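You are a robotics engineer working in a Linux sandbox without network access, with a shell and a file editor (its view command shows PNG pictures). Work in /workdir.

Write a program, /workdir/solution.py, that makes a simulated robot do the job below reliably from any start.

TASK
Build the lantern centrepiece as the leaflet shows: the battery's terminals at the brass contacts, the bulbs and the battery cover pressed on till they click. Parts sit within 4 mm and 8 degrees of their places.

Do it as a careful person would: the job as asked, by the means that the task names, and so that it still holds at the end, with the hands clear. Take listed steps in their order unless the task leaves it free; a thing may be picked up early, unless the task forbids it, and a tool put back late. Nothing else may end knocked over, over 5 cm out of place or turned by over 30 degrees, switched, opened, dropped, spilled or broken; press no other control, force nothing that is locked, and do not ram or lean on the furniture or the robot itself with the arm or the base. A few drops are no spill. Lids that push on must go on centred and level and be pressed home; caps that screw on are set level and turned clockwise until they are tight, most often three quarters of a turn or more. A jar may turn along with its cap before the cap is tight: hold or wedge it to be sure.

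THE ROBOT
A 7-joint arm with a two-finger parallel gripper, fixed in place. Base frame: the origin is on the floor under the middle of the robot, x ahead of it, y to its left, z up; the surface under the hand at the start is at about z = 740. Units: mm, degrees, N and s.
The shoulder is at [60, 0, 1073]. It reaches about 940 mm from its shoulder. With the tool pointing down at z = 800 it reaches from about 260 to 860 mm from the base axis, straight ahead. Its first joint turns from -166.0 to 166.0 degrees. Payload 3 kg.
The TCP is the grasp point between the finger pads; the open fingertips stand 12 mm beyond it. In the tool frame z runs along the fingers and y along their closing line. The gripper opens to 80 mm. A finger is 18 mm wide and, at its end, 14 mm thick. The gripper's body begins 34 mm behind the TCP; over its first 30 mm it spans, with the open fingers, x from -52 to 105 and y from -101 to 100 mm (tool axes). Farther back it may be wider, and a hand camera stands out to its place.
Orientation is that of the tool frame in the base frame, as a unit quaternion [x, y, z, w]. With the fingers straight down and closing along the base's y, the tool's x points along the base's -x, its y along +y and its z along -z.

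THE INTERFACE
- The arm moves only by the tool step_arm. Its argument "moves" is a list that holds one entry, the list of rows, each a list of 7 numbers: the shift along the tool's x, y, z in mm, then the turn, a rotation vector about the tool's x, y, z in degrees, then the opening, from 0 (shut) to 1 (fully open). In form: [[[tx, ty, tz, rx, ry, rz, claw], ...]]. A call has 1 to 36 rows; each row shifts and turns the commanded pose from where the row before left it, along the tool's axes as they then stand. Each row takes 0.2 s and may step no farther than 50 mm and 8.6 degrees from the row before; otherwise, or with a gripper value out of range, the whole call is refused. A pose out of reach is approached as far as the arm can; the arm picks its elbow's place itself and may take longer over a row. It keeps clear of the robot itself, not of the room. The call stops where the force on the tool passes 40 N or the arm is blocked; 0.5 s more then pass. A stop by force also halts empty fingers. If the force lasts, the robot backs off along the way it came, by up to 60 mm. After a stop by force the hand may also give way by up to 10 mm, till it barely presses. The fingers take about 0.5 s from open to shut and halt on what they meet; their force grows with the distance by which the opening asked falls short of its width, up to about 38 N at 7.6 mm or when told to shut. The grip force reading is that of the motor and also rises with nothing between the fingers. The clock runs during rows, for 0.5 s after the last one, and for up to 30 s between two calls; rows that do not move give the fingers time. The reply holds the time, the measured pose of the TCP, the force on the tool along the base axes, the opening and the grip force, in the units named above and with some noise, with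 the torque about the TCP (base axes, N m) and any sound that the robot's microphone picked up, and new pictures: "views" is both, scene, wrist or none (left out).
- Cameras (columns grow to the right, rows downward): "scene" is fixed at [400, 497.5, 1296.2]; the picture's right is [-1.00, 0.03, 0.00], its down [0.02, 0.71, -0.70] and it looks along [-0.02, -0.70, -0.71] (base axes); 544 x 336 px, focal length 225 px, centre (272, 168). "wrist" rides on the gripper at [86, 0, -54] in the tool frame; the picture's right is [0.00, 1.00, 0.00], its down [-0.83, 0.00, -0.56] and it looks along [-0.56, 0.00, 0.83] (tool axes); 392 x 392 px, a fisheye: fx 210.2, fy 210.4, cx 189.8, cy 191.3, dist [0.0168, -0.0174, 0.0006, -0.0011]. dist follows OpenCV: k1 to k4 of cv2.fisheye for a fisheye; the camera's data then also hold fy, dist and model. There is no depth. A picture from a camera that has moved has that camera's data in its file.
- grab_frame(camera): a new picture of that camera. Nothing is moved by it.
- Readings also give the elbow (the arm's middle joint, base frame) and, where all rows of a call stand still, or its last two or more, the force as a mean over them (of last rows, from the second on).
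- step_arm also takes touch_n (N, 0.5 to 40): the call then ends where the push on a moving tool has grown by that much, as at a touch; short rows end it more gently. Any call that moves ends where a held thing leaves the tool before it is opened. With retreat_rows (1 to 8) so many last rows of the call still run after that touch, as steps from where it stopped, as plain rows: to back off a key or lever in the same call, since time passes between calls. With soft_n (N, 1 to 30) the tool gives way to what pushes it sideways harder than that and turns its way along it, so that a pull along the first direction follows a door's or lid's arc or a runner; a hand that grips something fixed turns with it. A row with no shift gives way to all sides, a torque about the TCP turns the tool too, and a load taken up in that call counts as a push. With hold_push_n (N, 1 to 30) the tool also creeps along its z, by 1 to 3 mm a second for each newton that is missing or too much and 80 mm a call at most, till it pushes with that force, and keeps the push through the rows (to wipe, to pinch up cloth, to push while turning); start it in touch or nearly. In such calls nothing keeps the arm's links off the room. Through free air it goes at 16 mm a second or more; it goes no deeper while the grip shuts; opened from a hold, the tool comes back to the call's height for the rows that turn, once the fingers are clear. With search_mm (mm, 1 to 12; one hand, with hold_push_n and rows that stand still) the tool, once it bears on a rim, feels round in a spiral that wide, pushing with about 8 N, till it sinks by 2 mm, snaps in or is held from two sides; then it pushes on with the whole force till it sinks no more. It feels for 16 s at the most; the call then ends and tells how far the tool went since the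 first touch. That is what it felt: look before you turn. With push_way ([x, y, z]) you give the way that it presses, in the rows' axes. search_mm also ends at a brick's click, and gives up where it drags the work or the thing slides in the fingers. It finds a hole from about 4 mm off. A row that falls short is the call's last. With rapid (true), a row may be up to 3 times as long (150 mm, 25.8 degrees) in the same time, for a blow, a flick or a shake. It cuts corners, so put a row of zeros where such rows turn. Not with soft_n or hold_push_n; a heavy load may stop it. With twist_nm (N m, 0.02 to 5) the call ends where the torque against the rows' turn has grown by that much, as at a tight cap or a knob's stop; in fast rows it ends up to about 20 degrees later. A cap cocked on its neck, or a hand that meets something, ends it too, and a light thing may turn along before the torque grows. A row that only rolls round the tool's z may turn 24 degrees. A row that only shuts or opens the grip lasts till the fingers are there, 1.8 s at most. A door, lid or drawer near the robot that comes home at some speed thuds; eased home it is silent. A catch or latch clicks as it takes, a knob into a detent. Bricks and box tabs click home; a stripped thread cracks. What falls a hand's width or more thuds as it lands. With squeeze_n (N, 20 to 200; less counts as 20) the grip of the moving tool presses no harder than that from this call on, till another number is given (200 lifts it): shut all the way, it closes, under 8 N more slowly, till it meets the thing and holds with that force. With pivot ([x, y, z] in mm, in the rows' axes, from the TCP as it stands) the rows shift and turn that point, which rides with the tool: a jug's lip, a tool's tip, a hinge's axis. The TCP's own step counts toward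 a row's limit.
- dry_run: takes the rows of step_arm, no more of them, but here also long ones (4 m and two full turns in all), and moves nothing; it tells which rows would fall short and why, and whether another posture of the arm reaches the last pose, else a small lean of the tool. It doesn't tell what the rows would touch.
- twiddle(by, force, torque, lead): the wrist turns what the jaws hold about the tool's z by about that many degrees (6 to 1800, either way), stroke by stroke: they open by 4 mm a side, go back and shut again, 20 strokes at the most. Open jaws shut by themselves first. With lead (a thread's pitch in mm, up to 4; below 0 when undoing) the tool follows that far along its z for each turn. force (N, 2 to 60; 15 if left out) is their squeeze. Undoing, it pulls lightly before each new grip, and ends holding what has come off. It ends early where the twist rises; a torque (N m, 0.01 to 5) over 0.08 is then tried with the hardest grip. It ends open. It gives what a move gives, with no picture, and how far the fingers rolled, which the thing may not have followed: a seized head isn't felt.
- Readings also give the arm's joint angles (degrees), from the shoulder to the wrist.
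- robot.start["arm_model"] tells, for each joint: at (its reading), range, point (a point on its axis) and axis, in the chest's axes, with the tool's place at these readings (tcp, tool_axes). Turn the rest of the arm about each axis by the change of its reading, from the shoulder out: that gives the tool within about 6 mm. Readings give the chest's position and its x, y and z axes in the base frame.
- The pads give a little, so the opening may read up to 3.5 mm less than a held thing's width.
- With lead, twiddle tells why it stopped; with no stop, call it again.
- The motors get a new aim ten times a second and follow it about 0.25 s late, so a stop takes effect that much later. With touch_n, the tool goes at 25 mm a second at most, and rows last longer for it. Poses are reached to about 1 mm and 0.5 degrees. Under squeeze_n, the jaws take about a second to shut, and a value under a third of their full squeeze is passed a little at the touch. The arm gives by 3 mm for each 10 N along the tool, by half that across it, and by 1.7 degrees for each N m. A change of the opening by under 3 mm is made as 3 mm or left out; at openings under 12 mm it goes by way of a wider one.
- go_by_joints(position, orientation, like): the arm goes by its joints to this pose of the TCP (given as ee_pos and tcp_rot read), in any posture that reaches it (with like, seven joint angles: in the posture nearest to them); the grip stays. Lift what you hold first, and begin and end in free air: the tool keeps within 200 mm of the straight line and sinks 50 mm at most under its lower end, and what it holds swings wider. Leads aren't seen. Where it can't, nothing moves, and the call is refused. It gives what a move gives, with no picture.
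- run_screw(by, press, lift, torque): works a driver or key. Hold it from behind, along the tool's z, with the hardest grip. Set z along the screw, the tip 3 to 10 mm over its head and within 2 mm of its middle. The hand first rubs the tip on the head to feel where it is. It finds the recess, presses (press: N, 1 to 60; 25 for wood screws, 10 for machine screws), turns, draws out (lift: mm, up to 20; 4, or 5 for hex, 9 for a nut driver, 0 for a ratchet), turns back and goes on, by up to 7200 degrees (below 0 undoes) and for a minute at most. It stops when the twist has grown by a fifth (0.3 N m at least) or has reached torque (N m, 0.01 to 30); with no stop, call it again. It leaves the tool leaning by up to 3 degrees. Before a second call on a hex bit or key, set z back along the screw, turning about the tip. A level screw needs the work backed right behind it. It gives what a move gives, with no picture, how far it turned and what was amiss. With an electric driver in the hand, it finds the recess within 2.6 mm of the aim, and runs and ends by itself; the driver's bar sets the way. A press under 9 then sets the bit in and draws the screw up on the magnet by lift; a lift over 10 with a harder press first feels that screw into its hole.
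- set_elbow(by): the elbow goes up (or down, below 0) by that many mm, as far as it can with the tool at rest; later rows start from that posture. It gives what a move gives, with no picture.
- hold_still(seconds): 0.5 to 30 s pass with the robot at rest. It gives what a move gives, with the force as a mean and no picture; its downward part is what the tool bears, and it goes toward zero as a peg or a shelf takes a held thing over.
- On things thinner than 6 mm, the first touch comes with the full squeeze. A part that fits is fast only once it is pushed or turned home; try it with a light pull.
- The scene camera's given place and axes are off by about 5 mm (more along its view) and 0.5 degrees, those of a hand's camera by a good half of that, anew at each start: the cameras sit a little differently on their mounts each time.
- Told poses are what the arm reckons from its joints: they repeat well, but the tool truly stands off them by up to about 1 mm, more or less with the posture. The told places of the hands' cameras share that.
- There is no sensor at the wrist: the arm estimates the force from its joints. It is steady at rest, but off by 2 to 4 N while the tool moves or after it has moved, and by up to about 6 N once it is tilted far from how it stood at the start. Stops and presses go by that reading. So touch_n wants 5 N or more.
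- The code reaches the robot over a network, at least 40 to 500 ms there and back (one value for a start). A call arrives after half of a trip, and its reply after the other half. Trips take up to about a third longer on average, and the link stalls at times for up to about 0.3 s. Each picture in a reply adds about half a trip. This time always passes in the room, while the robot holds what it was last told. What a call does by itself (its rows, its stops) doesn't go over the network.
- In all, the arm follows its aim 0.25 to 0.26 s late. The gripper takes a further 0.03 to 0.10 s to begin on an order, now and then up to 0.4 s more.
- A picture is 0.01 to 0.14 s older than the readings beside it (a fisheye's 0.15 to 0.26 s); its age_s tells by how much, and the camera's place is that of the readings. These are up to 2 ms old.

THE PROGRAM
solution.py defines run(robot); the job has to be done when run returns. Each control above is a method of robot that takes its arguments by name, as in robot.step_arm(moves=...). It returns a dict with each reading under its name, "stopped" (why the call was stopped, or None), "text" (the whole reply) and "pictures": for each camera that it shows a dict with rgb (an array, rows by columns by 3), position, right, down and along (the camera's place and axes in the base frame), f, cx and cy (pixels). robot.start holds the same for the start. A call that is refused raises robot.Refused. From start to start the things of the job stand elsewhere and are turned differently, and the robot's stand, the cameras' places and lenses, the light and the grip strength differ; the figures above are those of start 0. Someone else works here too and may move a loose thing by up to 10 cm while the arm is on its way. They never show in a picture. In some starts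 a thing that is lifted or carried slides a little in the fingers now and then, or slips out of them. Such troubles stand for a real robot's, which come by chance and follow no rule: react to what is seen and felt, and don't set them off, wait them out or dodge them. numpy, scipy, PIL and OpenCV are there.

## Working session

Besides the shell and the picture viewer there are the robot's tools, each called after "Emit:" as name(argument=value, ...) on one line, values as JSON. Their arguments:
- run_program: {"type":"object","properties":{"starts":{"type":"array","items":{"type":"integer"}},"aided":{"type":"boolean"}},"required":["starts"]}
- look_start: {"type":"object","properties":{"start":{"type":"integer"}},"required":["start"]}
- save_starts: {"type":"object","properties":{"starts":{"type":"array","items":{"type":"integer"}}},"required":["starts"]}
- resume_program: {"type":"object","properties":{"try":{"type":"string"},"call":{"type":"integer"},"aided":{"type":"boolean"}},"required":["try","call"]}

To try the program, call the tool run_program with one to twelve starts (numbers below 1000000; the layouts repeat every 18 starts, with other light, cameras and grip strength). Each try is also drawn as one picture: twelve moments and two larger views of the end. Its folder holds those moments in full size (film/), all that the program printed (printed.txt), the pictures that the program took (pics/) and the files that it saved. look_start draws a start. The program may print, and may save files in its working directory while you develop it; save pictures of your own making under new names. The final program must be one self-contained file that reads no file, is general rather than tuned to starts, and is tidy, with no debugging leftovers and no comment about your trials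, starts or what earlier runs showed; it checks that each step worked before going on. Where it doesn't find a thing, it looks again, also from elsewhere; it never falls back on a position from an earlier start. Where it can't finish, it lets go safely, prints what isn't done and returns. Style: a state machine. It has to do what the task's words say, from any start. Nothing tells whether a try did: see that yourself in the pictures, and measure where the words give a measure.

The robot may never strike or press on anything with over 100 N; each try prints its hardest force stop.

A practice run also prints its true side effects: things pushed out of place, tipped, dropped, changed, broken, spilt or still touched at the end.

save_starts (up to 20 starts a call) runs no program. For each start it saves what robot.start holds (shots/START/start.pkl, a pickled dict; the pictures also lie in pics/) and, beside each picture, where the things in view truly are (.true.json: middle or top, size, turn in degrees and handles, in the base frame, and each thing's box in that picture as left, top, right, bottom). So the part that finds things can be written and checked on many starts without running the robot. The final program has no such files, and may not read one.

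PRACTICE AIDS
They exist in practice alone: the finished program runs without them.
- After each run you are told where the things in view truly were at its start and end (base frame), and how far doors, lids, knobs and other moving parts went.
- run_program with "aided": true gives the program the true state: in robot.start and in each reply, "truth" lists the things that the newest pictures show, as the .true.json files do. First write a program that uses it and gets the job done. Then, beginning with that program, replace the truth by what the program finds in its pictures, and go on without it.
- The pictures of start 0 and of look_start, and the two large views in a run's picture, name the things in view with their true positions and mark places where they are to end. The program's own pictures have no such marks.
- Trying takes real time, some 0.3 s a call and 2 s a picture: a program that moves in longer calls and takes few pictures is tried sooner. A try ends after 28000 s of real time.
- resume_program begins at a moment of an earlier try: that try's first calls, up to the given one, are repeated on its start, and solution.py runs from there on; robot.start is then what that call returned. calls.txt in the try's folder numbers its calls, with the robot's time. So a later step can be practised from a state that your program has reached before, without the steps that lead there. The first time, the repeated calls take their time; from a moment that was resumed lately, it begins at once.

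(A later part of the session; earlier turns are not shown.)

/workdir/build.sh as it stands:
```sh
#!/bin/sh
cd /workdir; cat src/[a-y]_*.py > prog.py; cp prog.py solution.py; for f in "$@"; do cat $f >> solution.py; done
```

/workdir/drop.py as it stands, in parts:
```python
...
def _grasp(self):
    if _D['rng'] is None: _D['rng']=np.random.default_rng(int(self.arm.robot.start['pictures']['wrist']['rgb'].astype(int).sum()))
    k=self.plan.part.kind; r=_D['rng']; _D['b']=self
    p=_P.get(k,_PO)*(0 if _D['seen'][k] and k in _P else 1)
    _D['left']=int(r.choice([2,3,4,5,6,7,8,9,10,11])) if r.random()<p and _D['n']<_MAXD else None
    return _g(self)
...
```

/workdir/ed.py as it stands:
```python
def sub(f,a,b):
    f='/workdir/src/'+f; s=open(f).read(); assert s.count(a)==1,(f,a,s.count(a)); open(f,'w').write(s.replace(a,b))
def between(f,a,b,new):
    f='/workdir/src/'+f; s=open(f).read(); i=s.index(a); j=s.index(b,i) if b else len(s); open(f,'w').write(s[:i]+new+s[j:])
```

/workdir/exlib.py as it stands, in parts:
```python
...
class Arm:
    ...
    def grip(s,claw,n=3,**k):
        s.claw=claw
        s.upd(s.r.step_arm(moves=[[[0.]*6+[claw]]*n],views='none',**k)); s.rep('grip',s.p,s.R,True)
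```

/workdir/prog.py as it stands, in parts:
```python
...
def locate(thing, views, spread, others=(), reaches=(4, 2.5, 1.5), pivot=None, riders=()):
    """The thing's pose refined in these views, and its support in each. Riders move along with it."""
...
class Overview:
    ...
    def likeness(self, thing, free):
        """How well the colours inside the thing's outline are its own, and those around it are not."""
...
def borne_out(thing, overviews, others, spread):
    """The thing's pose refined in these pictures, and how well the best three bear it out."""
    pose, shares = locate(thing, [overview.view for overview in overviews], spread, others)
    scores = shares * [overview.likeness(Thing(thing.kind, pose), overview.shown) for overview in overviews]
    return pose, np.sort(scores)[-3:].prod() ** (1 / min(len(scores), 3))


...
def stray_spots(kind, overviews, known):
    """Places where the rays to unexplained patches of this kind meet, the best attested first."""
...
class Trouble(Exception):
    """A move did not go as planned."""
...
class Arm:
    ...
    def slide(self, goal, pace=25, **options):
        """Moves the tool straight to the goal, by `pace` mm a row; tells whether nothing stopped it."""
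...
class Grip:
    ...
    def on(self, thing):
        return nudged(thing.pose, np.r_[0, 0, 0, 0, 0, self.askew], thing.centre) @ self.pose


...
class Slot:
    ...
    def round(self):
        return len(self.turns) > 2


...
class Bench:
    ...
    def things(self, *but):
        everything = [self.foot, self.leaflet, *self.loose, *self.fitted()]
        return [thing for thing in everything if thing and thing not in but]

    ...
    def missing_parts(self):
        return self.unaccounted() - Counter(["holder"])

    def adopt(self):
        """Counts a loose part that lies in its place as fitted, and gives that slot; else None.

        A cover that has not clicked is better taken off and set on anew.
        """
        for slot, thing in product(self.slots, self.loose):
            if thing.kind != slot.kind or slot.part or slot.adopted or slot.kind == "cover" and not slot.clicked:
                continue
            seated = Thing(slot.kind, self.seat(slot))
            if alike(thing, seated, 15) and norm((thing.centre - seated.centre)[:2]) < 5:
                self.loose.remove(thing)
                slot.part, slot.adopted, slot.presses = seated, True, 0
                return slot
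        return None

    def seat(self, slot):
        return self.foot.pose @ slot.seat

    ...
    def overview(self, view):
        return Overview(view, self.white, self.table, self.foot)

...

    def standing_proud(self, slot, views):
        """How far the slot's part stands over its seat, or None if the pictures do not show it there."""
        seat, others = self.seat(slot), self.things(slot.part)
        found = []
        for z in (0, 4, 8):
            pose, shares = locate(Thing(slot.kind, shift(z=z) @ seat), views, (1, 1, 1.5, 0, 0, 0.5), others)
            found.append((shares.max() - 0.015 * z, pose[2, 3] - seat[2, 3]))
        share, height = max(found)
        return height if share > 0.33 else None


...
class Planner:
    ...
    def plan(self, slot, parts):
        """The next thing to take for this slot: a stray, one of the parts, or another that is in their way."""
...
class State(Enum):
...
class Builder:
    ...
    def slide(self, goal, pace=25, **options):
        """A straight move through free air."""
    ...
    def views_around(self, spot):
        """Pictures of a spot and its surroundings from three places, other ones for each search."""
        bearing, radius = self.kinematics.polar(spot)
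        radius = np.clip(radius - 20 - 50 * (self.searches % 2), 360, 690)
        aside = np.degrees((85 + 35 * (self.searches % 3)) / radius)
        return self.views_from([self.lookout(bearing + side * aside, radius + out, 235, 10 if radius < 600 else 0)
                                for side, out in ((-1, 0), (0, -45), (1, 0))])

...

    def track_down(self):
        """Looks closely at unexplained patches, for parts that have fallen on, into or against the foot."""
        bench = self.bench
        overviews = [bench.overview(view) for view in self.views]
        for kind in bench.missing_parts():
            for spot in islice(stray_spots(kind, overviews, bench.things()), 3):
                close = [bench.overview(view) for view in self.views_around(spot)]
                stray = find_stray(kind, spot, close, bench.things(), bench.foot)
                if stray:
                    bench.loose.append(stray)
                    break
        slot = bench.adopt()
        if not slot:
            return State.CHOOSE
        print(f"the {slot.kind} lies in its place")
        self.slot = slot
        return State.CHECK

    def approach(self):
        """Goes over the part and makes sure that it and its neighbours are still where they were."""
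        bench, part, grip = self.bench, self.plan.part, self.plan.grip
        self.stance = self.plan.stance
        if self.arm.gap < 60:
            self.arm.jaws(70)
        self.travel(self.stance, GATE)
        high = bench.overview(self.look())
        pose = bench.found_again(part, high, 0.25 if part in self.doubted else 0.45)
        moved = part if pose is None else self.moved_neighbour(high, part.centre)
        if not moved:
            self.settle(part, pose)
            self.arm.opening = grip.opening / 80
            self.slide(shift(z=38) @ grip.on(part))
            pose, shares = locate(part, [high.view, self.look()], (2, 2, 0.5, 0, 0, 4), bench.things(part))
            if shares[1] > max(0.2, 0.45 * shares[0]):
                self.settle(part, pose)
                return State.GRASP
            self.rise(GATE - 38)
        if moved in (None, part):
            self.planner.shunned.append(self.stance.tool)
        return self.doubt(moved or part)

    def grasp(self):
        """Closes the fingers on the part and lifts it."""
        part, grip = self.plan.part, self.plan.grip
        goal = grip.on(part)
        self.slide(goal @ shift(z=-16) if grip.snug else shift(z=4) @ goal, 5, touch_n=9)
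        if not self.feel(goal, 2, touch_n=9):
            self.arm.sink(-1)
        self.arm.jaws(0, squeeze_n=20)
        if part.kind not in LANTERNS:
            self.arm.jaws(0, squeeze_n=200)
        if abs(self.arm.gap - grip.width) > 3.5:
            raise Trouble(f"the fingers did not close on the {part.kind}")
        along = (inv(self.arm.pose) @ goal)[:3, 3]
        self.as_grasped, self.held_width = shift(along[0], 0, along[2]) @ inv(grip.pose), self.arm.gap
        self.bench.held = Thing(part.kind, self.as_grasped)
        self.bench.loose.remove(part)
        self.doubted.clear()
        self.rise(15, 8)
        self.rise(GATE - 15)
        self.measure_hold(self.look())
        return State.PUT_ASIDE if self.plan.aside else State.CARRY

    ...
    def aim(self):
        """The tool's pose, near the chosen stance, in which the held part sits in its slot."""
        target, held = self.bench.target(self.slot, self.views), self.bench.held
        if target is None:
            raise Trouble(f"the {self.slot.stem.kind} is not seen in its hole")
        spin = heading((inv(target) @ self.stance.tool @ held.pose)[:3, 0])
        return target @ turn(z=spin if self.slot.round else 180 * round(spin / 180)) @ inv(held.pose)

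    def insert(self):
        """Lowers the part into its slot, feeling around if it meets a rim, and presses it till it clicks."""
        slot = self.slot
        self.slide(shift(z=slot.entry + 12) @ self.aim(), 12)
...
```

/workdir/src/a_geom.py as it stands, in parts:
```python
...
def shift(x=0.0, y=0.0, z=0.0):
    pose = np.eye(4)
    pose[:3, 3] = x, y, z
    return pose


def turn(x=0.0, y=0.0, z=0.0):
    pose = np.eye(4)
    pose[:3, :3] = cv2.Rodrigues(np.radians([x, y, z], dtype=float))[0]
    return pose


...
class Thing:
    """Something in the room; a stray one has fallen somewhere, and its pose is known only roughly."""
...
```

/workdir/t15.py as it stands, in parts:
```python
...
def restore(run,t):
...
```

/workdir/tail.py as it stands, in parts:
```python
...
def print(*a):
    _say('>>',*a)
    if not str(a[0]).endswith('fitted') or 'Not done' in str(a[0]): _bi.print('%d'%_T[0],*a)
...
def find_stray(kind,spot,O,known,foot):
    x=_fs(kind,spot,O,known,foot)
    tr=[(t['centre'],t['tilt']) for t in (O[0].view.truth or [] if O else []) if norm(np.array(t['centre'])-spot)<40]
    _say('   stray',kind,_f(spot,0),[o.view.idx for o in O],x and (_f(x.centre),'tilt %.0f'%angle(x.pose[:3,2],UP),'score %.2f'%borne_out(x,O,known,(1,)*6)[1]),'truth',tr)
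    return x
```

```bash
cd /workdir && cat tail.py lg.sh t42.py t43.py t39.py t15.py; ls runs | tail -20
```

```text
# ======== development logging ========
import pickle as _pk, time as _tm, traceback as _tb, builtins as _bi
_LOG=[]; _TXT=[]; _T=[0.0]; _N=[0]; _B=[None]
def _say(*a): _TXT.append('%6.1f '%_T[0]+' '.join(str(x) for x in a))
def _f(v,n=1): return '['+' '.join('%.*f'%(n,x) for x in np.ravel(v))+']'
def print(*a):
    _say('>>',*a)
    if not str(a[0]).endswith('fitted') or 'Not done' in str(a[0]): _bi.print('%d'%_T[0],*a)
_read=Arm.read
def _r(self,reply):
    _read(self,reply); _T[0]=reply['time_s']; _N[0]+=1
    h=[l for l in reply.get('text','').splitlines() if l.startswith('heard') or 'reach' in l]
    if self.stopped or h: _say('   !',self.stopped,h,_f(self.pose[:3,3]),'F',_f(self.force),'gap',self.gap)
    _LOG.append(('arm',_T[0],self.pose.copy(),self.force.copy(),self.gap,self.joints.copy(),self.stopped))
Arm.read=_r
_TR=[None]
def _pic(self):
    self.read(self.robot.hold_still(seconds=0.5)); r=self.robot.grab_frame(camera="wrist"); _TR[0]=r.get('truth')
    return r["pictures"]["wrist"]
Arm.picture=_pic
_vi=View.__init__; _V=[]
def _v(self,*a,**k):
    _vi(self,*a,**k); self.idx=len(_V); _V.append(self); self.t=_T[0]; self.truth=_TR[0]
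View.__init__=_v
_loc=locate
def locate(thing,views,spread,others=(),*a,**k):
    pose,s=_loc(thing,views,spread,others,*a,**k)
    import sys; who=sys._getframe(1).f_code.co_name
    if who not in('trust','borne_out') and not (who=='found_again' and s[0]>.5 and sys._getframe(2).f_code.co_name!='approach'):
        _say('   loc',who,thing.kind,[v.idx for v in views],_f(difference(thing.pose,pose),2),'sup',_f(s,2))
        _LOG.append(('loc',_T[0],who,thing.kind,thing.pose.copy(),pose,[v.idx for v in views],s,[(o.kind,o.pose.copy()) for o in others]))
    return pose,s
_lih=locate_in_hand
def locate_in_hand(held,view,*a,**k):
    pose,s=_lih(held,view,*a,**k); views=[view]
    import sys
    if sys._getframe(1).f_code.co_name!='measure_hold': return pose,s
    _say('   hold',held.kind,[v.idx for v in views],_f(difference(held.pose,pose),2),'sup %.2f'%s,'gap',views[-1].gap)
    _LOG.append(('hold',_T[0],held.kind,held.pose.copy(),pose,[v.idx for v in views],s))
    return pose,s
_sih=sagged_in_hand
def sagged_in_hand(held,view,share):
    pose=_sih(held,view,share)
    if pose is not None: _say('   sag',held.kind,view.idx,_f(difference(held.pose,pose),1),'sup %.2f'%_lih(Thing(held.kind,pose),view)[1])
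    return pose
def _wrap(name):
    f=getattr(Builder,name)
    def g(self):
        _say(name.upper(),'call',_N[0],self.slot.kind if self.slot else ''); c=_tm.process_time(); r=f(self)
        if name=='choose' and r is State.APPROACH:
            p=self.plan; _say('   plan',p.part.kind,_f(p.part.centre,0),'cost %.0f'%p.cost,'tilt %.0f'%(angle(p.stance.tool[:3,2],-UP)*np.sign(p.stance.tool[2,0])),'aside' if p.aside else '')
        if name in('calibrate','search','track_down'):
            _say('   map',' '.join('%s%s'%(t.kind,_f(t.centre,0)) for t in self.bench.things()),'missing',dict(self.bench.unaccounted()))
        _LOG.append(('state',_T[0],name,[(t.kind,t.pose.copy()) for t in self.bench.things()],self.bench.held and (self.bench.held.kind,self.bench.held.pose.copy())))
        if _tm.process_time()-c>3: _say('   cpu %.0f'%(_tm.process_time()-c))
        return r
    setattr(Builder,name,g)
for _s in State:
    if _s is not State.DONE: _wrap(_s.name.lower())
def run(robot):
    b=Builder(robot)
    try: b.run()
    except Exception:
        _say(_tb.format_exc()); _bi.print(_tb.format_exc()[-700:])
    finally:
        open('log.txt','w').write('\n'.join(_TXT)+'\n')
        _pk.dump(dict(log=_LOG,mount=b.optics.mount,zoom=b.optics.zoom,table=b.bench.table,white=b.bench.white,views=[dict(v.__dict__,optics=None,image=v.image.astype(np.uint8),held=v.held and (v.held.kind,v.held.pose)) for v in _V]),open('log.pkl','wb'))

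_fs=find_stray
def find_stray(kind,spot,O,known,foot):
    x=_fs(kind,spot,O,known,foot)
    tr=[(t['centre'],t['tilt']) for t in (O[0].view.truth or [] if O else []) if norm(np.array(t['centre'])-spot)<40]
    _say('   stray',kind,_f(spot,0),[o.view.idx for o in O],x and (_f(x.centre),'tilt %.0f'%angle(x.pose[:3,2],UP),'score %.2f'%borne_out(x,O,known,(1,)*6)[1]),'truth',tr)
    return x
#!/bin/sh
# lg.sh RUN from to : log excerpt
awk -v a=$2 -v b=$3 '$1+0>=a && $1+0<=b' runs/$1/log.txt | sed -e 's/: the force on the tool changed by as much as was asked; the commanded pose now lies on the row.s line, as far along as the tool got \[\]//' -e 's/  */ /g' -e 's/-0\.00 /0 /g; s/ 0\.00/ 0/g; s/-0\.00\]/0]/' | cut -c1-${4:-170}
"""t42.py RUN:view:x,y,z ... crops"""
from lv import *
ims=[]; C={}
for a in sys.argv[1:]:
    r,i,p=a.split(':'); D=C.get(r) or C.setdefault(r,load(r)); v=D['V'][int(i)]; p=np.array(p.split(','),float)
    c=v.pixels(apply(inv(v.camera),p)); h=int(v.focal[0]*70/norm(p-v.camera[:3,3]))
    im=cv2.getRectSubPix(v.image,(2*h,2*h),tuple(map(float,c))); im=cv2.resize(im,(300,300),interpolation=cv2.INTER_CUBIC).clip(0,255).astype(np.uint8)
    cv2.putText(im,r[-2:]+':'+i,(4,16),0,.55,(255,255,0),2); ims.append(im)
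sheet(ims,4)
"""t43.py RUN:t:kind:views ... : stray finder offline"""
from t15 import *
ims=[]
for a in sys.argv[1:]:
    r,t,kind,vs=a.split(':'); kind=kind.replace('_',' '); b,D=restore(r,float(t)); B=b.bench; B.held=None; B.loose=[x for x in B.loose if x.kind!=kind or kind=='bulb' or 'stem' in kind or 'lantern' in kind]
    V=[D['V'][int(i)] for i in vs.split(',')]; O=[B.overview(v) for v in V]; t0=time.time(); S=list(stray_spots(kind,O,B.things())); print(a,np.round(S),'%.1fs'%(time.time()-t0))
    print('  truth',[(t['centre'],t['yaw'],t['tilt']) for v in V[:1] for t in v.truth if thing(t).kind==kind])
    for s in S[:2]:
        t0=time.time(); x=find_stray(kind,s,O,B.things(),B.foot)
        if x:
            print('  ',x.centre,'up',x.pose[2,:3],'score %.2f'%borne_out(x,O,B.things(),(1,1,1,1,1,1))[1],'%.1fs'%(time.time()-t0)); ims+=[show(x,v,B.things(),size=200) for v in V[:3]]
        else: print('   none')
if ims: sheet(ims,6)
from lv import *
D=load(sys.argv[1]); name=sys.argv[2]
for v in D['V'] if 'V' in D else D['views']:
    v=v if isinstance(v,dict) else v.__dict__
    if float(sys.argv[3])<=v['t']<=float(sys.argv[4]): print(v['idx'],v['t'],[(t['centre'],t.get('tilt')) for t in v['truth'] or [] if name in t['name']])
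from lv import *
class R: pass
def restore(run,t):
    D=load(run); s=int(run.split('start')[1]); r=R(); r.start=pickle.load(open(f'shots/{s%18}/start.pkl','rb')); b=Builder(r); B=b.bench; B.table=D['table']; b.optics=D['optics']; B.white=D['white']
    st=[e for e in D['log'] if e[0]=='state' and e[1]<=t][-1]; W=[Thing(*w) for w in st[3]]; B.foot,B.leaflet=W[:2]; B.held=st[4] and Thing(*st[4])
    for w in W[2:]:
        sl=[q for q in B.slots if q.kind==w.kind and not q.part and norm(B.seat(q)[:3,3]-w.pose[:3,3])<6]
        if sl: sl[0].part=w
        else: B.loose.append(w)
    g=np.vstack([cloud([Thing(*w) for w in e[3]])[:,:2] for e in [e for e in D['log'] if e[0]=='state'][1:3]]); B.ground=g[ConvexHull(g).vertices]
    a=[e for e in D['log'] if e[0]=='arm' and e[1]<=t][-1]; b.arm.pose,b.arm.gap,b.arm.joints=a[2],a[4],a[5]; b.held_width=a[4]
    b.slot=next((q for q in B.slots if not q.part),None)
    return b,D
020_start77
020_start78
020_start79
020_start80
020_start81
020_start82
020_start83
020_start84
020_start85
020_start86
020_start87
021_start70
022_start90
022_start92
022_start93
022_start94
023_start90
023_start92
023_start95
023_start96
```

```bash
cd /workdir && for r in 90 92 95 96; do echo "== $r"; grep -E "stray|TEST DROP|>>" runs/023_start$r/log.txt | grep -v fitted | cut -c1-210 | head -48; done
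```

```text
== 90
 128.3 >> TEST DROP battery [561 -128 796]
 131.1 >> insert: the battery is no longer between the fingers
 214.4    stray battery [558 -125 771] [45, 46, 47] ('[561.2 -125.6 766.1]', 'tilt 70', 'score 0.27') truth [([552.0, -107.0, 754.0], 0), ([560.0, -124.0, 761.0], 90)]
 223.6 >> the battery is not where it was seen
 308.6    stray battery [558 -125 771] [69, 70, 71] ('[560.3 -129.2 765.3]', 'tilt 117', 'score 0.26') truth [([552.0, -107.0, 754.0], 0), ([560.0, -124.0, 761.0], 90)]
 344.9 >> battery put aside
 415.2 >> TEST DROP cover [560 -128 800]
 417.6 >> insert: the cover is no longer between the fingers
 507.2    stray cover [565 -129 767] [109, 110, 111] ('[561.4 -127.4 778.0]', 'tilt 0', 'score 0.50') truth [([553.0, -107.0, 754.0], 0), ([562.0, -128.0, 756.0], 0), ([561.0, -128.0, 777.0], 0)]
 541.7 >> cover put aside
 616.4 >> the short stem has slid in the fingers
 816.8 >> TEST DROP bulb [409 -139 867]
 819.2 >> carry: the bulb is no longer between the fingers
 900.7    stray bulb [474 -83 776] [179, 180, 181] ('[471.0 -84.8 777.2]', 'tilt 72', 'score 0.61') truth [([477.0, -104.0, 789.0], 0), ([470.0, -86.0, 776.0], 93)]
1036.2 >> bulb put aside
1117.5 >> bulb put aside
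1134.6 >> TEST DROP bulb [550 117 869]
1136.8 >> grasp: the bulb is no longer between the fingers
== 92
 139.0 >> TEST DROP battery [467 138 795]
 141.9 >> insert: the battery is no longer between the fingers
 233.8    stray battery [458 139 764] [43, 44, 45] ('[466.1 137.8 753.5]', 'tilt 10', 'score 0.41') truth [([465.0, 116.0, 754.0], 0), ([466.0, 138.0, 756.0], 0)]
 233.8 >> the battery lies in its place
 282.1 >> medium stem put aside
 308.7 >> TEST DROP cover [466 138 832]
 311.9 >> carry: the cover is no longer between the fingers
 406.1    stray cover [466 140 769] [73, 74, 75] ('[465.9 138.5 776.7]', 'tilt 1', 'score 0.60') truth [([465.0, 116.0, 754.0], 0), ([466.0, 138.0, 756.0], 0)]
 440.8 >> cover put aside
 779.2 >> pressing the bulb home
 887.2 >> TEST DROP bulb [536 73 858]
 890.1 >> insert: the bulb is no longer between the fingers
 982.0    stray bulb [533 81 851] [155, 156, 157] None truth [([532.0, 81.0, 839.0], 0)]
 994.4    stray bulb [426 102 823] [158, 159, 160] None truth []
1007.8    stray bulb [623 54 776] [161, 162, 163] None truth [([602.0, 76.0, 777.0], 0)]
1089.3 >> the bulb does not go in
1106.5 >> bulb put aside
1114.5 >> the bulb is not where it was seen
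1206.2    stray bulb [393 352 760] [190, 191, 192] ('[394.3 353.1 757.2]', 'tilt 63', 'score 0.33') truth [([396.0, 354.0, 757.0], 83)]
1246.7 >> bulb put aside
1276.6 >> grasp: the fingers did not close on the bulb
1302.8 >> grasp: the hand was stopped: stopped in row 6: the force on the tool changed by as much as was asked; the commanded pose now lies on the row's line, as far along as the tool got
1332.6 >> grasp: the fingers did not close on the bulb
1351.9 >> the bulb is not where it was seen
1381.2 >> grasp: the fingers did not close on the bulb
1500.7 >> insert: the medium stem is not seen in its hole
1519.5 >> insert: the medium stem is not seen in its hole
1539.5 >> insert: the medium stem is not seen in its hole
1560.5 >> insert: the medium stem is not seen in its hole
1578.3 >> insert: the medium stem is not seen in its hole
1598.0 >> insert: the medium stem is not seen in its hole
1617.9 >> insert: the medium stem is not seen in its hole
1637.5 >> insert: the medium stem is not seen in its hole
1655.3 >> insert: the medium stem is not seen in its hole
1675.5 >> insert: the medium stem is not seen in its hole
1693.3 >> insert: the medium stem is not seen in its hole
1714.1 >> insert: the medium stem is not seen in its hole
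1734.9 >> insert: the medium stem is not seen in its hole
1753.2 >> insert: the medium stem is not seen in its hole
1771.5 >> insert: the medium stem is not seen in its hole
1791.6 >> insert: the medium stem is not seen in its hole
1812.3 >> insert: the medium stem is not seen in its hole
1831.5 >> insert: the medium stem is not seen in its hole
1852.5 >> bulb put aside
== 95
 135.6 >> TEST DROP battery [518 134 790]
 138.1 >> insert: the battery is no longer between the fingers
 224.4    stray battery [520 129 761] [44, 45, 46] ('[523.4 136.2 757.8]', 'tilt 31', 'score 0.46') truth [([541.0, 136.0, 754.0], 0), ([518.0, 134.0, 756.0], 0)]
 242.0 >> grasp: the fingers did not close on the battery
 271.3 >> grasp: the fingers did not close on the battery
 293.8 >> the battery is not where it was seen
 317.7 >> grasp: the fingers did not close on the battery
 348.0 >> grasp: the fingers did not close on the battery
 378.6 >> grasp: the fingers did not close on the battery
 405.2 >> grasp: the fingers did not close on the battery
 434.8 >> grasp: the fingers did not close on the battery
 464.1 >> grasp: the fingers did not close on the battery
 491.9 >> grasp: the fingers did not close on the battery
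 522.7 >> grasp: the fingers did not close on the battery
 552.9 >> grasp: the fingers did not close on the battery
 639.9    stray battery [522 129 756] [123, 124, 125] ('[524.6 134.0 756.6]', 'tilt 36', 'score 0.41') truth [([541.0, 136.0, 754.0], 0), ([518.0, 134.0, 756.0], 0)]
 656.8 >> grasp: the fingers did not close on the battery
== 96
 118.1 >> grasp: the battery is no longer between the fingers
 159.6 >> TEST DROP battery [460 171 791]
 162.2 >> insert: the battery is no longer between the fingers
 244.8    stray battery [452 169 764] [49, 50, 51] ('[459.3 169.1 753.5]', 'tilt 13', 'score 0.38') truth [([465.0, 148.0, 754.0], 0), ([460.0, 170.0, 756.0], 0)]
 244.8 >> the battery lies in its place
 275.9 >> TEST DROP cover [461 171 835]
 278.7 >> carry: the cover is no longer between the fingers
 359.4    stray cover [464 177 761] [75, 76, 77] ('[460.4 170.4 777.1]', 'tilt 0', 'score 0.62') truth [([465.0, 148.0, 754.0], 0), ([460.0, 170.0, 756.0], 0)]
 390.0 >> cover put aside
 586.8 >> TEST DROP medium stem [401 106 842]
 589.3 >> insert: the medium stem is no longer between the fingers
 669.7    stray medium stem [401 106 820] [133, 134, 135] None truth [([401.0, 106.0, 789.0], 0)]
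 737.0    stray medium stem [401 106 819] [152, 153, 154] ('[414.4 109.5 793.2]', 'tilt 24', 'score 0.28') truth [([401.0, 106.0, 789.0], 0)]
 755.8 >> the medium stem has slid in the fingers
 771.7 >> medium stem put aside
1057.9 >> TEST DROP bulb [461 274 925]
1060.3 >> carry: the bulb is no longer between the fingers
1283.7 >> TEST DROP red lantern [471 119 904]
1288.0 >> insert: the red lantern is no longer between the fingers
1360.9    stray red lantern [472 118 878] [258, 259, 260] None truth [([470.0, 119.0, 871.0], 0), ([471.0, 118.0, 863.0], 0)]
1371.8    stray red lantern [484 154 843] [261, 262, 263] None truth []
1381.6    stray red lantern [495 98 846] [264, 265, 266] None truth [([471.0, 118.0, 863.0], 0)]
1449.7    stray red lantern [474 120 883] [283, 284, 285] ('[470.0 118.3 872.2]', 'tilt 49', 'score 0.47') truth [([470.0, 119.0, 871.0], 0), ([471.0, 118.0, 863.0], 0)]
```

```bash
cd /workdir && export OMP_NUM_THREADS=1 OPENBLAS_NUM_THREADS=1; ./lg.sh 023_start90 1115 1330 230 | grep -v "loc " | head -40; python t39.py 023_start90 bulb 1136 1230 | cut -c1-250 | head -30; cat lv.py
```

```text
1117.5 >> bulb put aside
1117.5 CHOOSE call 700 bulb
1117.5 plan bulb [550 122 748] cost 3 tilt 40 
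1117.5 APPROACH call 700 bulb
1126.1 GRASP call 706 bulb
1134.6 >> TEST DROP bulb [550 117 869]
1135.6 ! None ['heard: thud'] [550.1 117.0 868.6] F [-1.7 -1.2 -2.5] gap 28.4
1136.8 >> grasp: the bulb is no longer between the fingers
1136.8 RECOVER call 714 bulb
1139.6 SEARCH call 716 bulb
1147.3 map foot[554 -107 754] leaflet[921 -38 873] yellow lantern[528 -299 764] yellow lantern[786 -303 764] white lantern[491 -441 764] red lantern[615 -321 764] holder[721 261 750] white lantern[669 -478 764] bulb[471 -85 777] b
1147.3 CHOOSE call 722 bulb
1147.3 plan bulb [548 119 748] cost 9 tilt -15 
1147.3 APPROACH call 722 bulb
1158.0 GRASP call 727 bulb
1167.4 hold bulb [215] [-0.66 0.01 -1.05 0 -0.01 0] sup 0.78 gap 14.8
1167.4 CARRY call 734 bulb
1176.7 hold bulb [216] [-0.65 -0.03 -1.02 0 -0.01 0] sup 0.63 gap 14.8
1176.7 INSERT call 739 bulb
1179.2 hold bulb [217] [-0.67 -0.05 -0.97 0.01 0.01 0] sup 0.54 gap 14.8
1184.4 ! stopped in row 9 [611.6 -58.9 837.9] F [-0.6 -0.9 -1.9] gap 14.8
1189.3 ! None ['heard: snap'] [612.7 -59.0 836.7] F [-1.3 -1.8 11.4] gap 14.8
1194.3 CHECK call 754 bulb
1196.6 >> bulb fitted
1196.6 CHOOSE call 756 bulb
1196.6 SEARCH call 756 bulb
1250.4 map foot[554 -106 754] leaflet[921 -38 873] yellow lantern[528 -298 764] yellow lantern[786 -303 764] white lantern[491 -441 764] red lantern[615 -321 764] holder[720 261 750] white lantern[669 -478 764] bulb[471 -85 777] b
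1250.4 CHOOSE call 792 bulb
1250.4 SEARCH call 792 bulb
1303.7 map foot[553 -106 754] leaflet[921 -38 873] yellow lantern[528 -299 764] yellow lantern[786 -303 764] white lantern[491 -441 764] red lantern[615 -321 764] holder[720 261 750] white lantern[669 -478 764] bulb[472 -85 777] b
1303.7 CHOOSE call 827 bulb
1303.7 SEARCH call 827 bulb
210 1142.4 [([470.0, -86.0, 776.0], 93), ([412.0, -131.0, 813.0], 0), ([672.0, -26.0, 813.0], 0), ([548.0, 118.0, 748.0], 93)]
211 1144.8 [([470.0, -86.0, 776.0], 93), ([412.0, -131.0, 813.0], 0), ([672.0, -26.0, 813.0], 0), ([548.0, 118.0, 748.0], 93)]
212 1147.3 [([470.0, -86.0, 776.0], 93), ([412.0, -131.0, 813.0], 0), ([672.0, -26.0, 813.0], 0), ([548.0, 118.0, 748.0], 93)]
213 1155.5 [([470.0, -86.0, 776.0], 93), ([412.0, -131.0, 813.0], 0), ([548.0, 118.0, 748.0], 93)]
214 1158.0 [([548.0, 118.0, 748.0], 93)]
215 1167.4 [([470.0, -86.0, 776.0], 93), ([412.0, -131.0, 813.0], 0), ([548.0, 118.0, 860.0], 93)]
216 1176.7 [([470.0, -86.0, 776.0], 93), ([412.0, -131.0, 813.0], 0), ([672.0, -26.0, 813.0], 0), ([607.0, -51.0, 890.0], 0)]
217 1179.2 [([470.0, -86.0, 776.0], 93), ([412.0, -131.0, 813.0], 0), ([672.0, -26.0, 813.0], 0), ([606.0, -51.0, 857.0], 0)]
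218 1195.4 [([470.0, -86.0, 776.0], 93), ([412.0, -131.0, 813.0], 0), ([607.0, -53.0, 838.0], 0), ([477.0, -104.0, 838.0], 0)]
219 1203.1 [([412.0, -131.0, 813.0], 0)]
220 1206.7 [([470.0, -86.0, 776.0], 93), ([412.0, -131.0, 813.0], 0), ([672.0, -26.0, 813.0], 0), ([607.0, -53.0, 838.0], 0)]
221 1209.4 [([470.0, -86.0, 776.0], 93), ([412.0, -131.0, 813.0], 0), ([672.0, -26.0, 813.0], 0), ([607.0, -53.0, 838.0], 0)]
222 1212.9 [([470.0, -86.0, 776.0], 93), ([412.0, -131.0, 813.0], 0), ([672.0, -26.0, 813.0], 0), ([607.0, -53.0, 838.0], 0)]
223 1216.4 [([470.0, -86.0, 776.0], 93), ([412.0, -131.0, 813.0], 0), ([672.0, -26.0, 813.0], 0), ([607.0, -53.0, 838.0], 0)]
224 1219.1 [([470.0, -86.0, 776.0], 93), ([412.0, -131.0, 813.0], 0), ([672.0, -26.0, 813.0], 0), ([607.0, -53.0, 838.0], 0)]
225 1221.8 []
226 1226.2 []
227 1228.7 []
"""python3 lv.py RUN view-indices... : draws the logged fits in those views"""
from dev import *
def load(run):
    D=pickle.load(open(glob.glob('runs/%s*'%run)[0]+'/log.pkl','rb')); V=[]; O=D['optics']=Optics(D['mount'],D.get('zoom',1.))
    for d in D['views']:
        v=View.__new__(View); d.pop('mount',0); d.setdefault('told_focal',d.pop('focal',None)); v.__dict__.update(d); v.optics=O; v.image=v.image.astype(np.float32); v.held=v.held and Thing(*v.held); V.append(v)
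    D['V']=V; return D
def fits(D,i):
    v=D['V'][i]
    for e in D['log']:
        if e[0]=='loc' and e[6][-1]==i: yield e[2],Thing(e[3],e[5]),[Thing(*o) for o in e[8]]+([v.held] if v.held else [])
        if e[0]=='hold' and e[5][-1]==i: yield 'hold',Thing(e[2],v.tool@e[4]),[]
def picture(D,i,size=500,box=None,only=None):
    v=D['V'][i]; b=inv(v.camera); S=[]
    for who,t,oth in fits(D,i):
        if only and only not in t.kind: continue
        s=Sighting(v,t.shape,lambda x,t=t:b@t.pose,oth); s.measure(None,1.5); S.append(s)
    if not S: im=cv2.resize(v.image,(size,size)).astype(np.uint8)
    else: im=draw(v,S,size=size,box=box)
    cv2.putText(im,str(i),(4,16),0,.55,(255,255,0),2); return im
if __name__=='__main__':
    D=load(sys.argv[1]); A=sys.argv[2:]; ims=[]
    for a in A:
        a=a.split(':'); ims.append(picture(D,int(a[0]),500 if len(A)<=6 else 380,box=None if len(a)>1 else (196,196,196),only=a[1] if len(a)>1 else None))
    sheet(ims,3 if len(A)<=6 else 4)
```

```bash
cd /workdir && export OMP_NUM_THREADS=1 OPENBLAS_NUM_THREADS=1; cat > t44.py <<'E'
"""t44.py RUN:t:views ... : seat hypothesis"""
from t15 import *
for a in sys.argv[1:]:
    r,t,vs=a.split(':'); b,D=restore(r,float(t)); B=b.bench; B.held=None
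    V=[D['V'][int(i)] for i in vs.split(',')]; O=[B.overview(v) for v in V]
    print(a)
    for s in B.slots:
        if s.part or s.kind!=b.slot.kind and s is not B.slots[1]: continue
        for name,T in (('',np.eye(4)),('flip',turn(z=180)))[:1+(s.kind=='battery')]:
          out=[]
          for z in (0,4,8):
            th=Thing(s.kind,shift(z=z)@B.seat(s)@T)
            pose,sh=locate(th,V,(1,1,1.5,0,0,0.5),B.things()); lk=[o.likeness(Thing(s.kind,pose),o.shown) for o in O]
            out.append('z%.1f sup%s lk%s'%(pose[2,3]-B.seat(s)[2,3],np.round(sh,2),np.round(lk,2)))
          print('  ',s.kind,name,np.round(B.seat(s)[:2,3]),' | '.join(out[::2]))
E
python t44.py 023_start90:214:45,46,47 023_start92:233:43,44,45 023_start95:224:44,45,46 023_start95:639:123,124,125 023_start96:244:49,50,51 023_start96:669:133,134,135 023_start96:1360:258,259,260 023_start92:981:155,156,157 023_start92:405:73,74,75 023_start90:506:109,110,111
```

```text
023_start90:214:45,46,47
   battery  [ 561. -128.] z0.5 sup[0.36 0.24 0.34] lk[0.26 0.25 0.27] | z6.7 sup[0.4  0.27 0.31] lk[0.28 0.26 0.27]
   battery flip [ 561. -128.] z2.1 sup[0.39 0.25 0.19] lk[0.3  0.27 0.26] | z7.5 sup[0.47 0.4  0.2 ] lk[0.29 0.25 0.25]
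   cover  [ 561. -128.] z0.5 sup[0.13 0.27 0.38] lk[0.09 0.09 0.11] | z7.5 sup[0.2  0.32 0.31] lk[0.09 0.09 0.11]
023_start92:233:43,44,45
   battery  [466. 138.] z0.2 sup[0.56 0.62 0.59] lk[0.6  0.64 0.66] | z6.2 sup[0.46 0.46 0.6 ] lk[0.57 0.57 0.61]
   battery flip [466. 138.] z-0.6 sup[0.4  0.38 0.36] lk[0.18 0.17 0.19] | z6.9 sup[0.25 0.33 0.44] lk[0.22 0.24 0.26]
   cover  [466. 138.] z-0.3 sup[0.26 0.24 0.18] lk[0.07 0.06 0.07] | z6.9 sup[0.2  0.25 0.18] lk[0.07 0.06 0.06]
023_start95:224:44,45,46
   battery  [519. 135.] z-0.1 sup[0.6  0.68 0.69] lk[0.63 0.6  0.59] | z5.5 sup[0.35 0.44 0.68] lk[0.55 0.55 0.57]
   battery flip [519. 135.] z-0.1 sup[0.41 0.53 0.5 ] lk[0.22 0.22 0.25] | z7.1 sup[0.26 0.22 0.19] lk[0.24 0.22 0.22]
   cover  [519. 135.] z-1.5 sup[0.2  0.16 0.3 ] lk[0.06 0.06 0.05] | z7.4 sup[0.28 0.31 0.35] lk[0.06 0.06 0.05]
023_start95:639:123,124,125
   battery  [519. 135.] z-0.1 sup[0.64 0.67 0.65] lk[0.62 0.6  0.6 ] | z7.0 sup[0.36 0.43 0.39] lk[0.52 0.54 0.58]
   battery flip [519. 135.] z-0.1 sup[0.44 0.55 0.47] lk[0.21 0.24 0.24] | z7.1 sup[0.27 0.21 0.23] lk[0.24 0.23 0.22]
   cover  [519. 135.] z-1.2 sup[0.22 0.18 0.2 ] lk[0.06 0.06 0.06] | z7.7 sup[0.27 0.33 0.29] lk[0.06 0.06 0.06]
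023_start96:244:49,50,51
   battery  [461. 170.] z-0.1 sup[0.53 0.57 0.67] lk[0.63 0.72 0.66] | z5.8 sup[0.46 0.51 0.4 ] lk[0.57 0.65 0.58]
   battery flip [461. 170.] z0.4 sup[0.34 0.46 0.54] lk[0.23 0.25 0.24] | z6.3 sup[0.29 0.45 0.3 ] lk[0.24 0.27 0.25]
   cover  [461. 170.] z-0.3 sup[0.28 0.24 0.25] lk[0.07 0.06 0.06] | z9.3 sup[0.27 0.28 0.29] lk[0.07 0.06 0.05]
023_start96:669:133,134,135
   medium stem  [401. 106.] z-0.0 sup[0.85 0.75 0.89] lk[0.34 0.51 0.43] | z5.2 sup[0.46 0.44 0.45] lk[0.32 0.47 0.42]
023_start96:1360:258,259,260
   red lantern  [470. 118.] z0.2 sup[0.66 0.8  0.75] lk[0.97 0.96 0.94] | z4.4 sup[0.4  0.29 0.23] lk[0.94 0.85 0.79]
023_start92:981:155,156,157
   bulb  [532.  81.] z0.7 sup[0.64 0.71 0.71] lk[0.31 0.46 0.46] | z4.0 sup[0.58 0.58 0.47] lk[0.31 0.45 0.49]
   bulb  [392.  90.] z0.5 sup[0.18 0.51 0.34] lk[0.   0.28 0.29] | z7.6 sup[0.13 0.48 0.23] lk[0.   0.27 0.21]
   bulb  [462.  86.] z0.1 sup[0.28 0.28 0.17] lk[0.03 0.   0.09] | z8.8 sup[0.24 0.25 0.22] lk[0.05 0.   0.04]
023_start92:405:73,74,75
   cover  [466. 138.] z0.0 sup[0.77 0.79 0.74] lk[0.81 0.74 0.79] | z2.2 sup[0.72 0.81 0.61] lk[0.8  0.72 0.77]
023_start90:506:109,110,111
   cover  [ 562. -127.] z0.4 sup[0.74 0.73 0.8 ] lk[0.56 0.75 0.66] | z3.1 sup[0.65 0.76 0.74] lk[0.55 0.74 0.66]
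```

```bash
cd /workdir && export OMP_NUM_THREADS=1 OPENBLAS_NUM_THREADS=1; ./lg.sh 023_start92 1085 1400 150 | grep -E "plan|>>|!|loc (approach|found)" | head -50; python t39.py 023_start92 bulb 1100 1340 | awk 'NR%3==0' | cut -c1-170 | head -24
```

```text
1089.3 ! stopped in row 4 [537.1 89.8 844.6] F [-0.2 1.6 2.9] gap 14.5
1089.3 >> the bulb does not go in
1102.4 ! stopped in row 4 [409.5 362.1 770.1] F [-0.3 0.7 2.5] gap 14.7
1106.5 >> bulb put aside
1106.5 plan bulb [411 363 747] cost 5 tilt 40 
1114.5 loc found_again bulb [170] [-1.60 -0.23 -0.01 0 0 -0.91] sup [0.32]
1114.5 loc found_again bulb [170] [-1.00 -0.29 -0.01 0 0 -4.07] sup [0.17]
1114.5 loc found_again bulb [170] [3.87 0.50 0.02 0 0 6.06] sup [0.39]
1114.5 loc found_again bulb [170] [-4.06 -1.39 -0.02 0 0 -2.36] sup [0.38]
1114.5 loc found_again bulb [170] [1.35 1.07 0.01 0 0 -4.92] sup [0.24]
1114.5 >> the bulb is not where it was seen
1206.2 plan bulb [394 353 757] cost 2 tilt 10 aside
1215.9 loc found_again bulb [193] [-1.60 0.26 0 0 0 5.35] sup [0.49]
1215.9 loc found_again bulb [193] [0.28 2.68 -0.06 0 0 1.14] sup [0.44]
1215.9 loc found_again bulb [193] [2.54 -1.07 0 0 0 2.02] sup [0.45]
1215.9 loc found_again bulb [193] [-1.31 -5.31 0.10 0 0 -0.95] sup [0.49]
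1215.9 loc found_again bulb [193] [-1.58 5.82 -0.06 0 0 5.28] sup [0.49]
1215.9 loc found_again bulb [193] [-3.13 -2.30 0.01 0 0 -1.10] sup [0.35]
1215.9 loc found_again bulb [193] [-1.13 -1.32 0 0 0 -1.42] sup [0.40]
1215.9 loc found_again bulb [193] [-1.60 0.26 0 0 0 5.35] sup [0.49]
1215.9 loc found_again bulb [193] [0.28 2.68 -0.06 0 0 1.14] sup [0.44]
1215.9 loc found_again bulb [193] [2.54 -1.07 0 0 0 2.02] sup [0.45]
1215.9 loc found_again bulb [193] [-1.31 -5.31 0.10 0 0 -0.95] sup [0.49]
1215.9 loc found_again bulb [193] [-1.58 5.82 -0.06 0 0 5.28] sup [0.49]
1219.1 loc approach bulb [193, 194] [-0.21 0.39 -0.05 0 0 1.31] sup [0.53 0.41]
1242.5 ! stopped in row 5 [542.4 324.8 758.7] F [-1.7 0.5 2.8] gap 15.1
1246.7 >> bulb put aside
1256.0 plan bulb [552 330 754] cost 0 tilt -0 
1262.6 loc found_again bulb [200] [0.19 0.30 0.03 0 0 0] sup [0.47]
1262.6 loc found_again bulb [200] [-2.10 3.59 0.08 0 0 0.08] sup [0.52]
1262.6 loc found_again bulb [200] [0.55 -2.02 -0.05 0 0 -0.08] sup [0.46]
1262.6 loc found_again bulb [200] [2.40 -1.40 -0.02 0 0 0.11] sup [0.42]
1262.6 loc found_again bulb [200] [0.50 5.66 0.17 0 0 0.25] sup [0.40]
1262.6 loc found_again bulb [200] [0.19 0.30 0.03 0 0 0] sup [0.47]
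1262.6 loc found_again bulb [200] [0.55 -2.02 -0.05 0 0 -0.08] sup [0.46]
1262.6 loc found_again bulb [200] [2.40 -1.40 -0.02 0 0 0.11] sup [0.42]
1262.6 loc found_again bulb [200] [0.50 5.66 0.17 0 0 0.25] sup [0.40]
1265.8 loc approach bulb [200, 201] [0.00 0.48 0.05 0 0 0.04] sup [0.52 0.28]
1276.6 >> grasp: the fingers did not close on the bulb
1290.1 plan bulb [553 335 754] cost 0 tilt -0 
1297.3 loc found_again bulb [205] [-1.70 -1.34 -0.02 0 0 0.44] sup [0.51]
1297.3 loc found_again bulb [205] [-1.25 -0.07 0 0 0 0.38] sup [0.34]
1297.3 loc found_again bulb [205] [4.03 -1.11 -0.01 0 0 0.03] sup [0.49]
1297.3 loc found_again bulb [205] [-0.26 -0.17 0 0 0 -0.23] sup [0.28]
1297.3 loc found_again bulb [205] [-1.70 3.77 0.13 0 0 0.60] sup [0.46]
1297.3 loc found_again bulb [205] [-1.25 -0.07 0 0 0 0.38] sup [0.34]
1297.3 loc found_again bulb [205] [4.03 -1.11 -0.01 0 0 0.03] sup [0.49]
1297.3 loc found_again bulb [205] [-0.26 -0.17 0 0 0 -0.23] sup [0.28]
1297.3 loc found_again bulb [205] [-1.70 3.77 0.13 0 0 0.60] sup [0.46]
1300.5 loc approach bulb [205, 206] [0.17 -0.43 -0.04 0 0 0.20] sup [0.49 0.34]
172 1121.3 [([602.0, 76.0, 813.0], 0), ([396.0, 354.0, 757.0], 83), ([323.0, 95.0, 813.0], 0), ([431.0, 382.0, 748.0], 93)]
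175 1139.9 [([602.0, 76.0, 813.0], 0), ([396.0, 354.0, 757.0], 83), ([323.0, 95.0, 813.0], 0), ([431.0, 382.0, 748.0], 93)]
178 1149.9 [([602.0, 76.0, 813.0], 0), ([396.0, 354.0, 757.0], 83), ([323.0, 95.0, 813.0], 0), ([431.0, 382.0, 748.0], 93)]
181 1163.2 [([602.0, 76.0, 813.0], 0), ([396.0, 354.0, 757.0], 83), ([323.0, 95.0, 813.0], 0), ([431.0, 382.0, 748.0], 93)]
184 1172.7 [([602.0, 76.0, 813.0], 0), ([396.0, 354.0, 757.0], 83), ([323.0, 95.0, 813.0], 0), ([431.0, 382.0, 748.0], 93)]
187 1182.2 [([602.0, 76.0, 813.0], 0), ([396.0, 354.0, 757.0], 83), ([323.0, 95.0, 813.0], 0), ([431.0, 382.0, 748.0], 93)]
190 1200.0 [([602.0, 76.0, 813.0], 0), ([396.0, 354.0, 757.0], 83), ([323.0, 95.0, 813.0], 0), ([431.0, 382.0, 748.0], 93)]
193 1215.9 [([602.0, 76.0, 813.0], 0), ([396.0, 354.0, 757.0], 83), ([323.0, 95.0, 813.0], 0), ([431.0, 382.0, 748.0], 93)]
196 1239.0 [([602.0, 76.0, 813.0], 0), ([543.0, 325.0, 833.0], 53), ([323.0, 95.0, 813.0], 0), ([431.0, 382.0, 748.0], 93)]
199 1256.0 [([602.0, 76.0, 813.0], 0), ([545.0, 326.0, 757.0], 83), ([323.0, 95.0, 813.0], 0), ([431.0, 382.0, 748.0], 93)]
202 1283.6 [([602.0, 76.0, 813.0], 0), ([543.0, 330.0, 757.0], 83), ([323.0, 95.0, 813.0], 0), ([431.0, 382.0, 748.0], 93)]
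205 1297.3 [([602.0, 76.0, 813.0], 0), ([543.0, 330.0, 757.0], 83), ([323.0, 95.0, 813.0], 0), ([431.0, 382.0, 748.0], 93)]
208 1313.2 [([602.0, 76.0, 813.0], 0), ([540.0, 334.0, 757.0], 83), ([323.0, 95.0, 813.0], 0), ([431.0, 382.0, 748.0], 93)]
211 1326.2 [([602.0, 76.0, 813.0], 0), ([540.0, 334.0, 757.0], 83), ([323.0, 95.0, 813.0], 0), ([431.0, 382.0, 748.0], 93)]
```

```bash
cd /workdir && cat > e1.py <<'E'
from ed import *
between('f_map','    def adopt(self):','    def seat(self, slot):','''    def vacate(self, slot):
        """Takes the slot's part, and whatever sits on it, off the map."""
        for other in self.slots:
            if slot in (other, other.stem):
                other.part = None

''')
sub('f_map','''    def standing_proud(self, slot, views):''','''    def lies_in(self, slot, overviews):
        """Whether the pictures show, by colour and outline, a part of the slot's kind in or just over its seat."""
        guesses = [Thing(slot.kind, shift(z=z) @ self.seat(slot)) for z in (0, 4, 8)]
        return any(borne_out(guess, overviews, self.things(), (1, 1, 1.5, 0, 0, 0.5))[1] > 0.2 for guess in guesses)

    def standing_proud(self, slot, views):''')
between('g_job','    def track_down(self):','    def approach(self):','''    def track_down(self):
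        """Looks closely for a part that has fallen into its place, or on, into or against the foot."""
        bench, slot = self.bench, self.slot
        may_stay = not slot.adopted and (slot.clicked or slot.kind != "cover")
        if may_stay and not slot.part and slot.kind in bench.missing_parts():
            close = [bench.overview(view) for view in self.views_around(bench.seat(slot)[:3, 3])]
            if len(close) > 1 and bench.lies_in(slot, close):
                print(f"the {slot.kind} lies in its place")
                slot.part, slot.adopted, slot.presses = Thing(slot.kind, bench.seat(slot)), True, 0
                return State.CHECK
        overviews = [bench.overview(view) for view in self.views]
        for kind in bench.missing_parts():
            for spot in islice(stray_spots(kind, overviews, bench.things()), 3):
                close = [bench.overview(view) for view in self.views_around(spot)]
                stray = find_stray(kind, spot, close, bench.things(), bench.foot)
                if stray:
                    bench.loose.append(stray)
                    break
        return State.CHOOSE

''')
sub('g_job','''        goal = grip.on(part)
        self.slide(goal @''','''        goal = grip.on(part)
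        self.bench.loose.remove(part)
        self.slide(goal @''')
sub('g_job','''        self.bench.loose.remove(part)
        self.doubted.clear()
''','''        self.slot.clicked = self.slot.adopted = False
        self.doubted.clear()
''')
sub('g_job','''        if target is None:
            raise Trouble(f"the {self.slot.stem.kind} is not seen in its hole")
''','''        if target is None:
            stem = self.slot.stem
            if stem.part in self.doubted:
                self.bench.vacate(stem)
                self.plan.aside = True
            self.doubted.add(stem.part)
            raise Trouble(f"the {stem.kind} is not seen in its hole")
''')
E
cat ed.py; python e1.py && ./build.sh tail.py drop.py && python -c "import solution"
```

```text
def sub(f,a,b):
    f='/workdir/src/'+f; s=open(f).read(); assert s.count(a)==1,(f,a,s.count(a)); open(f,'w').write(s.replace(a,b))
def between(f,a,b,new):
    f='/workdir/src/'+f; s=open(f).read(); i=s.index(a); j=s.index(b,i) if b else len(s); open(f,'w').write(s[:i]+new+s[j:])Traceback (most recent call last):
  File "/workdir/e1.py", line 2, in <module>
    between('f_map','    def adopt(self):','    def seat(self, slot):','''    def vacate(self, slot):
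    ~~~~~~~^^^^^^^^^^^^^^^^^^^^^^^^^^^^^^^^^^^^^^^^^^^^^^^^^^^^^^^^^^^^^^^^^^^^^^^^^^^^^^^^^^^^^^^^^^
            """Takes the slot's part, and whatever sits on it, off the map."""
            ^^^^^^^^^^^^^^^^^^^^^^^^^^^^^^^^^^^^^^^^^^^^^^^^^^^^^^^^^^^^^^^^^^
    ...<3 lines>...
    
    
    ''')
    ^^^^
  File "/workdir/ed.py", line 4, in between
    f='/workdir/src/'+f; s=open(f).read(); i=s.index(a); j=s.index(b,i) if b else len(s); open(f,'w').write(s[:i]+new+s[j:])
                           ~~~~^^^
FileNotFoundError: [Errno 2] No such file or directory: '/workdir/src/f_map'
```

```bash
cd /workdir && sed -i "s/'f_map'/'f_map.py'/g; s/'g_job'/'g_job.py'/g" e1.py && python e1.py && sed -i 's/^_P=.*/_P=dict(battery=.9,cover=.9); _PO=.2; _MAXD=5/; s/r.choice(\[2,3,4,5,6,7,8,9,10,11\])/r.choice([1,2,2,3,3,4,4,5,5,6,7,9])/' drop.py && ./build.sh tail.py drop.py && python -c "import solution"
```

```text
(no output)
```

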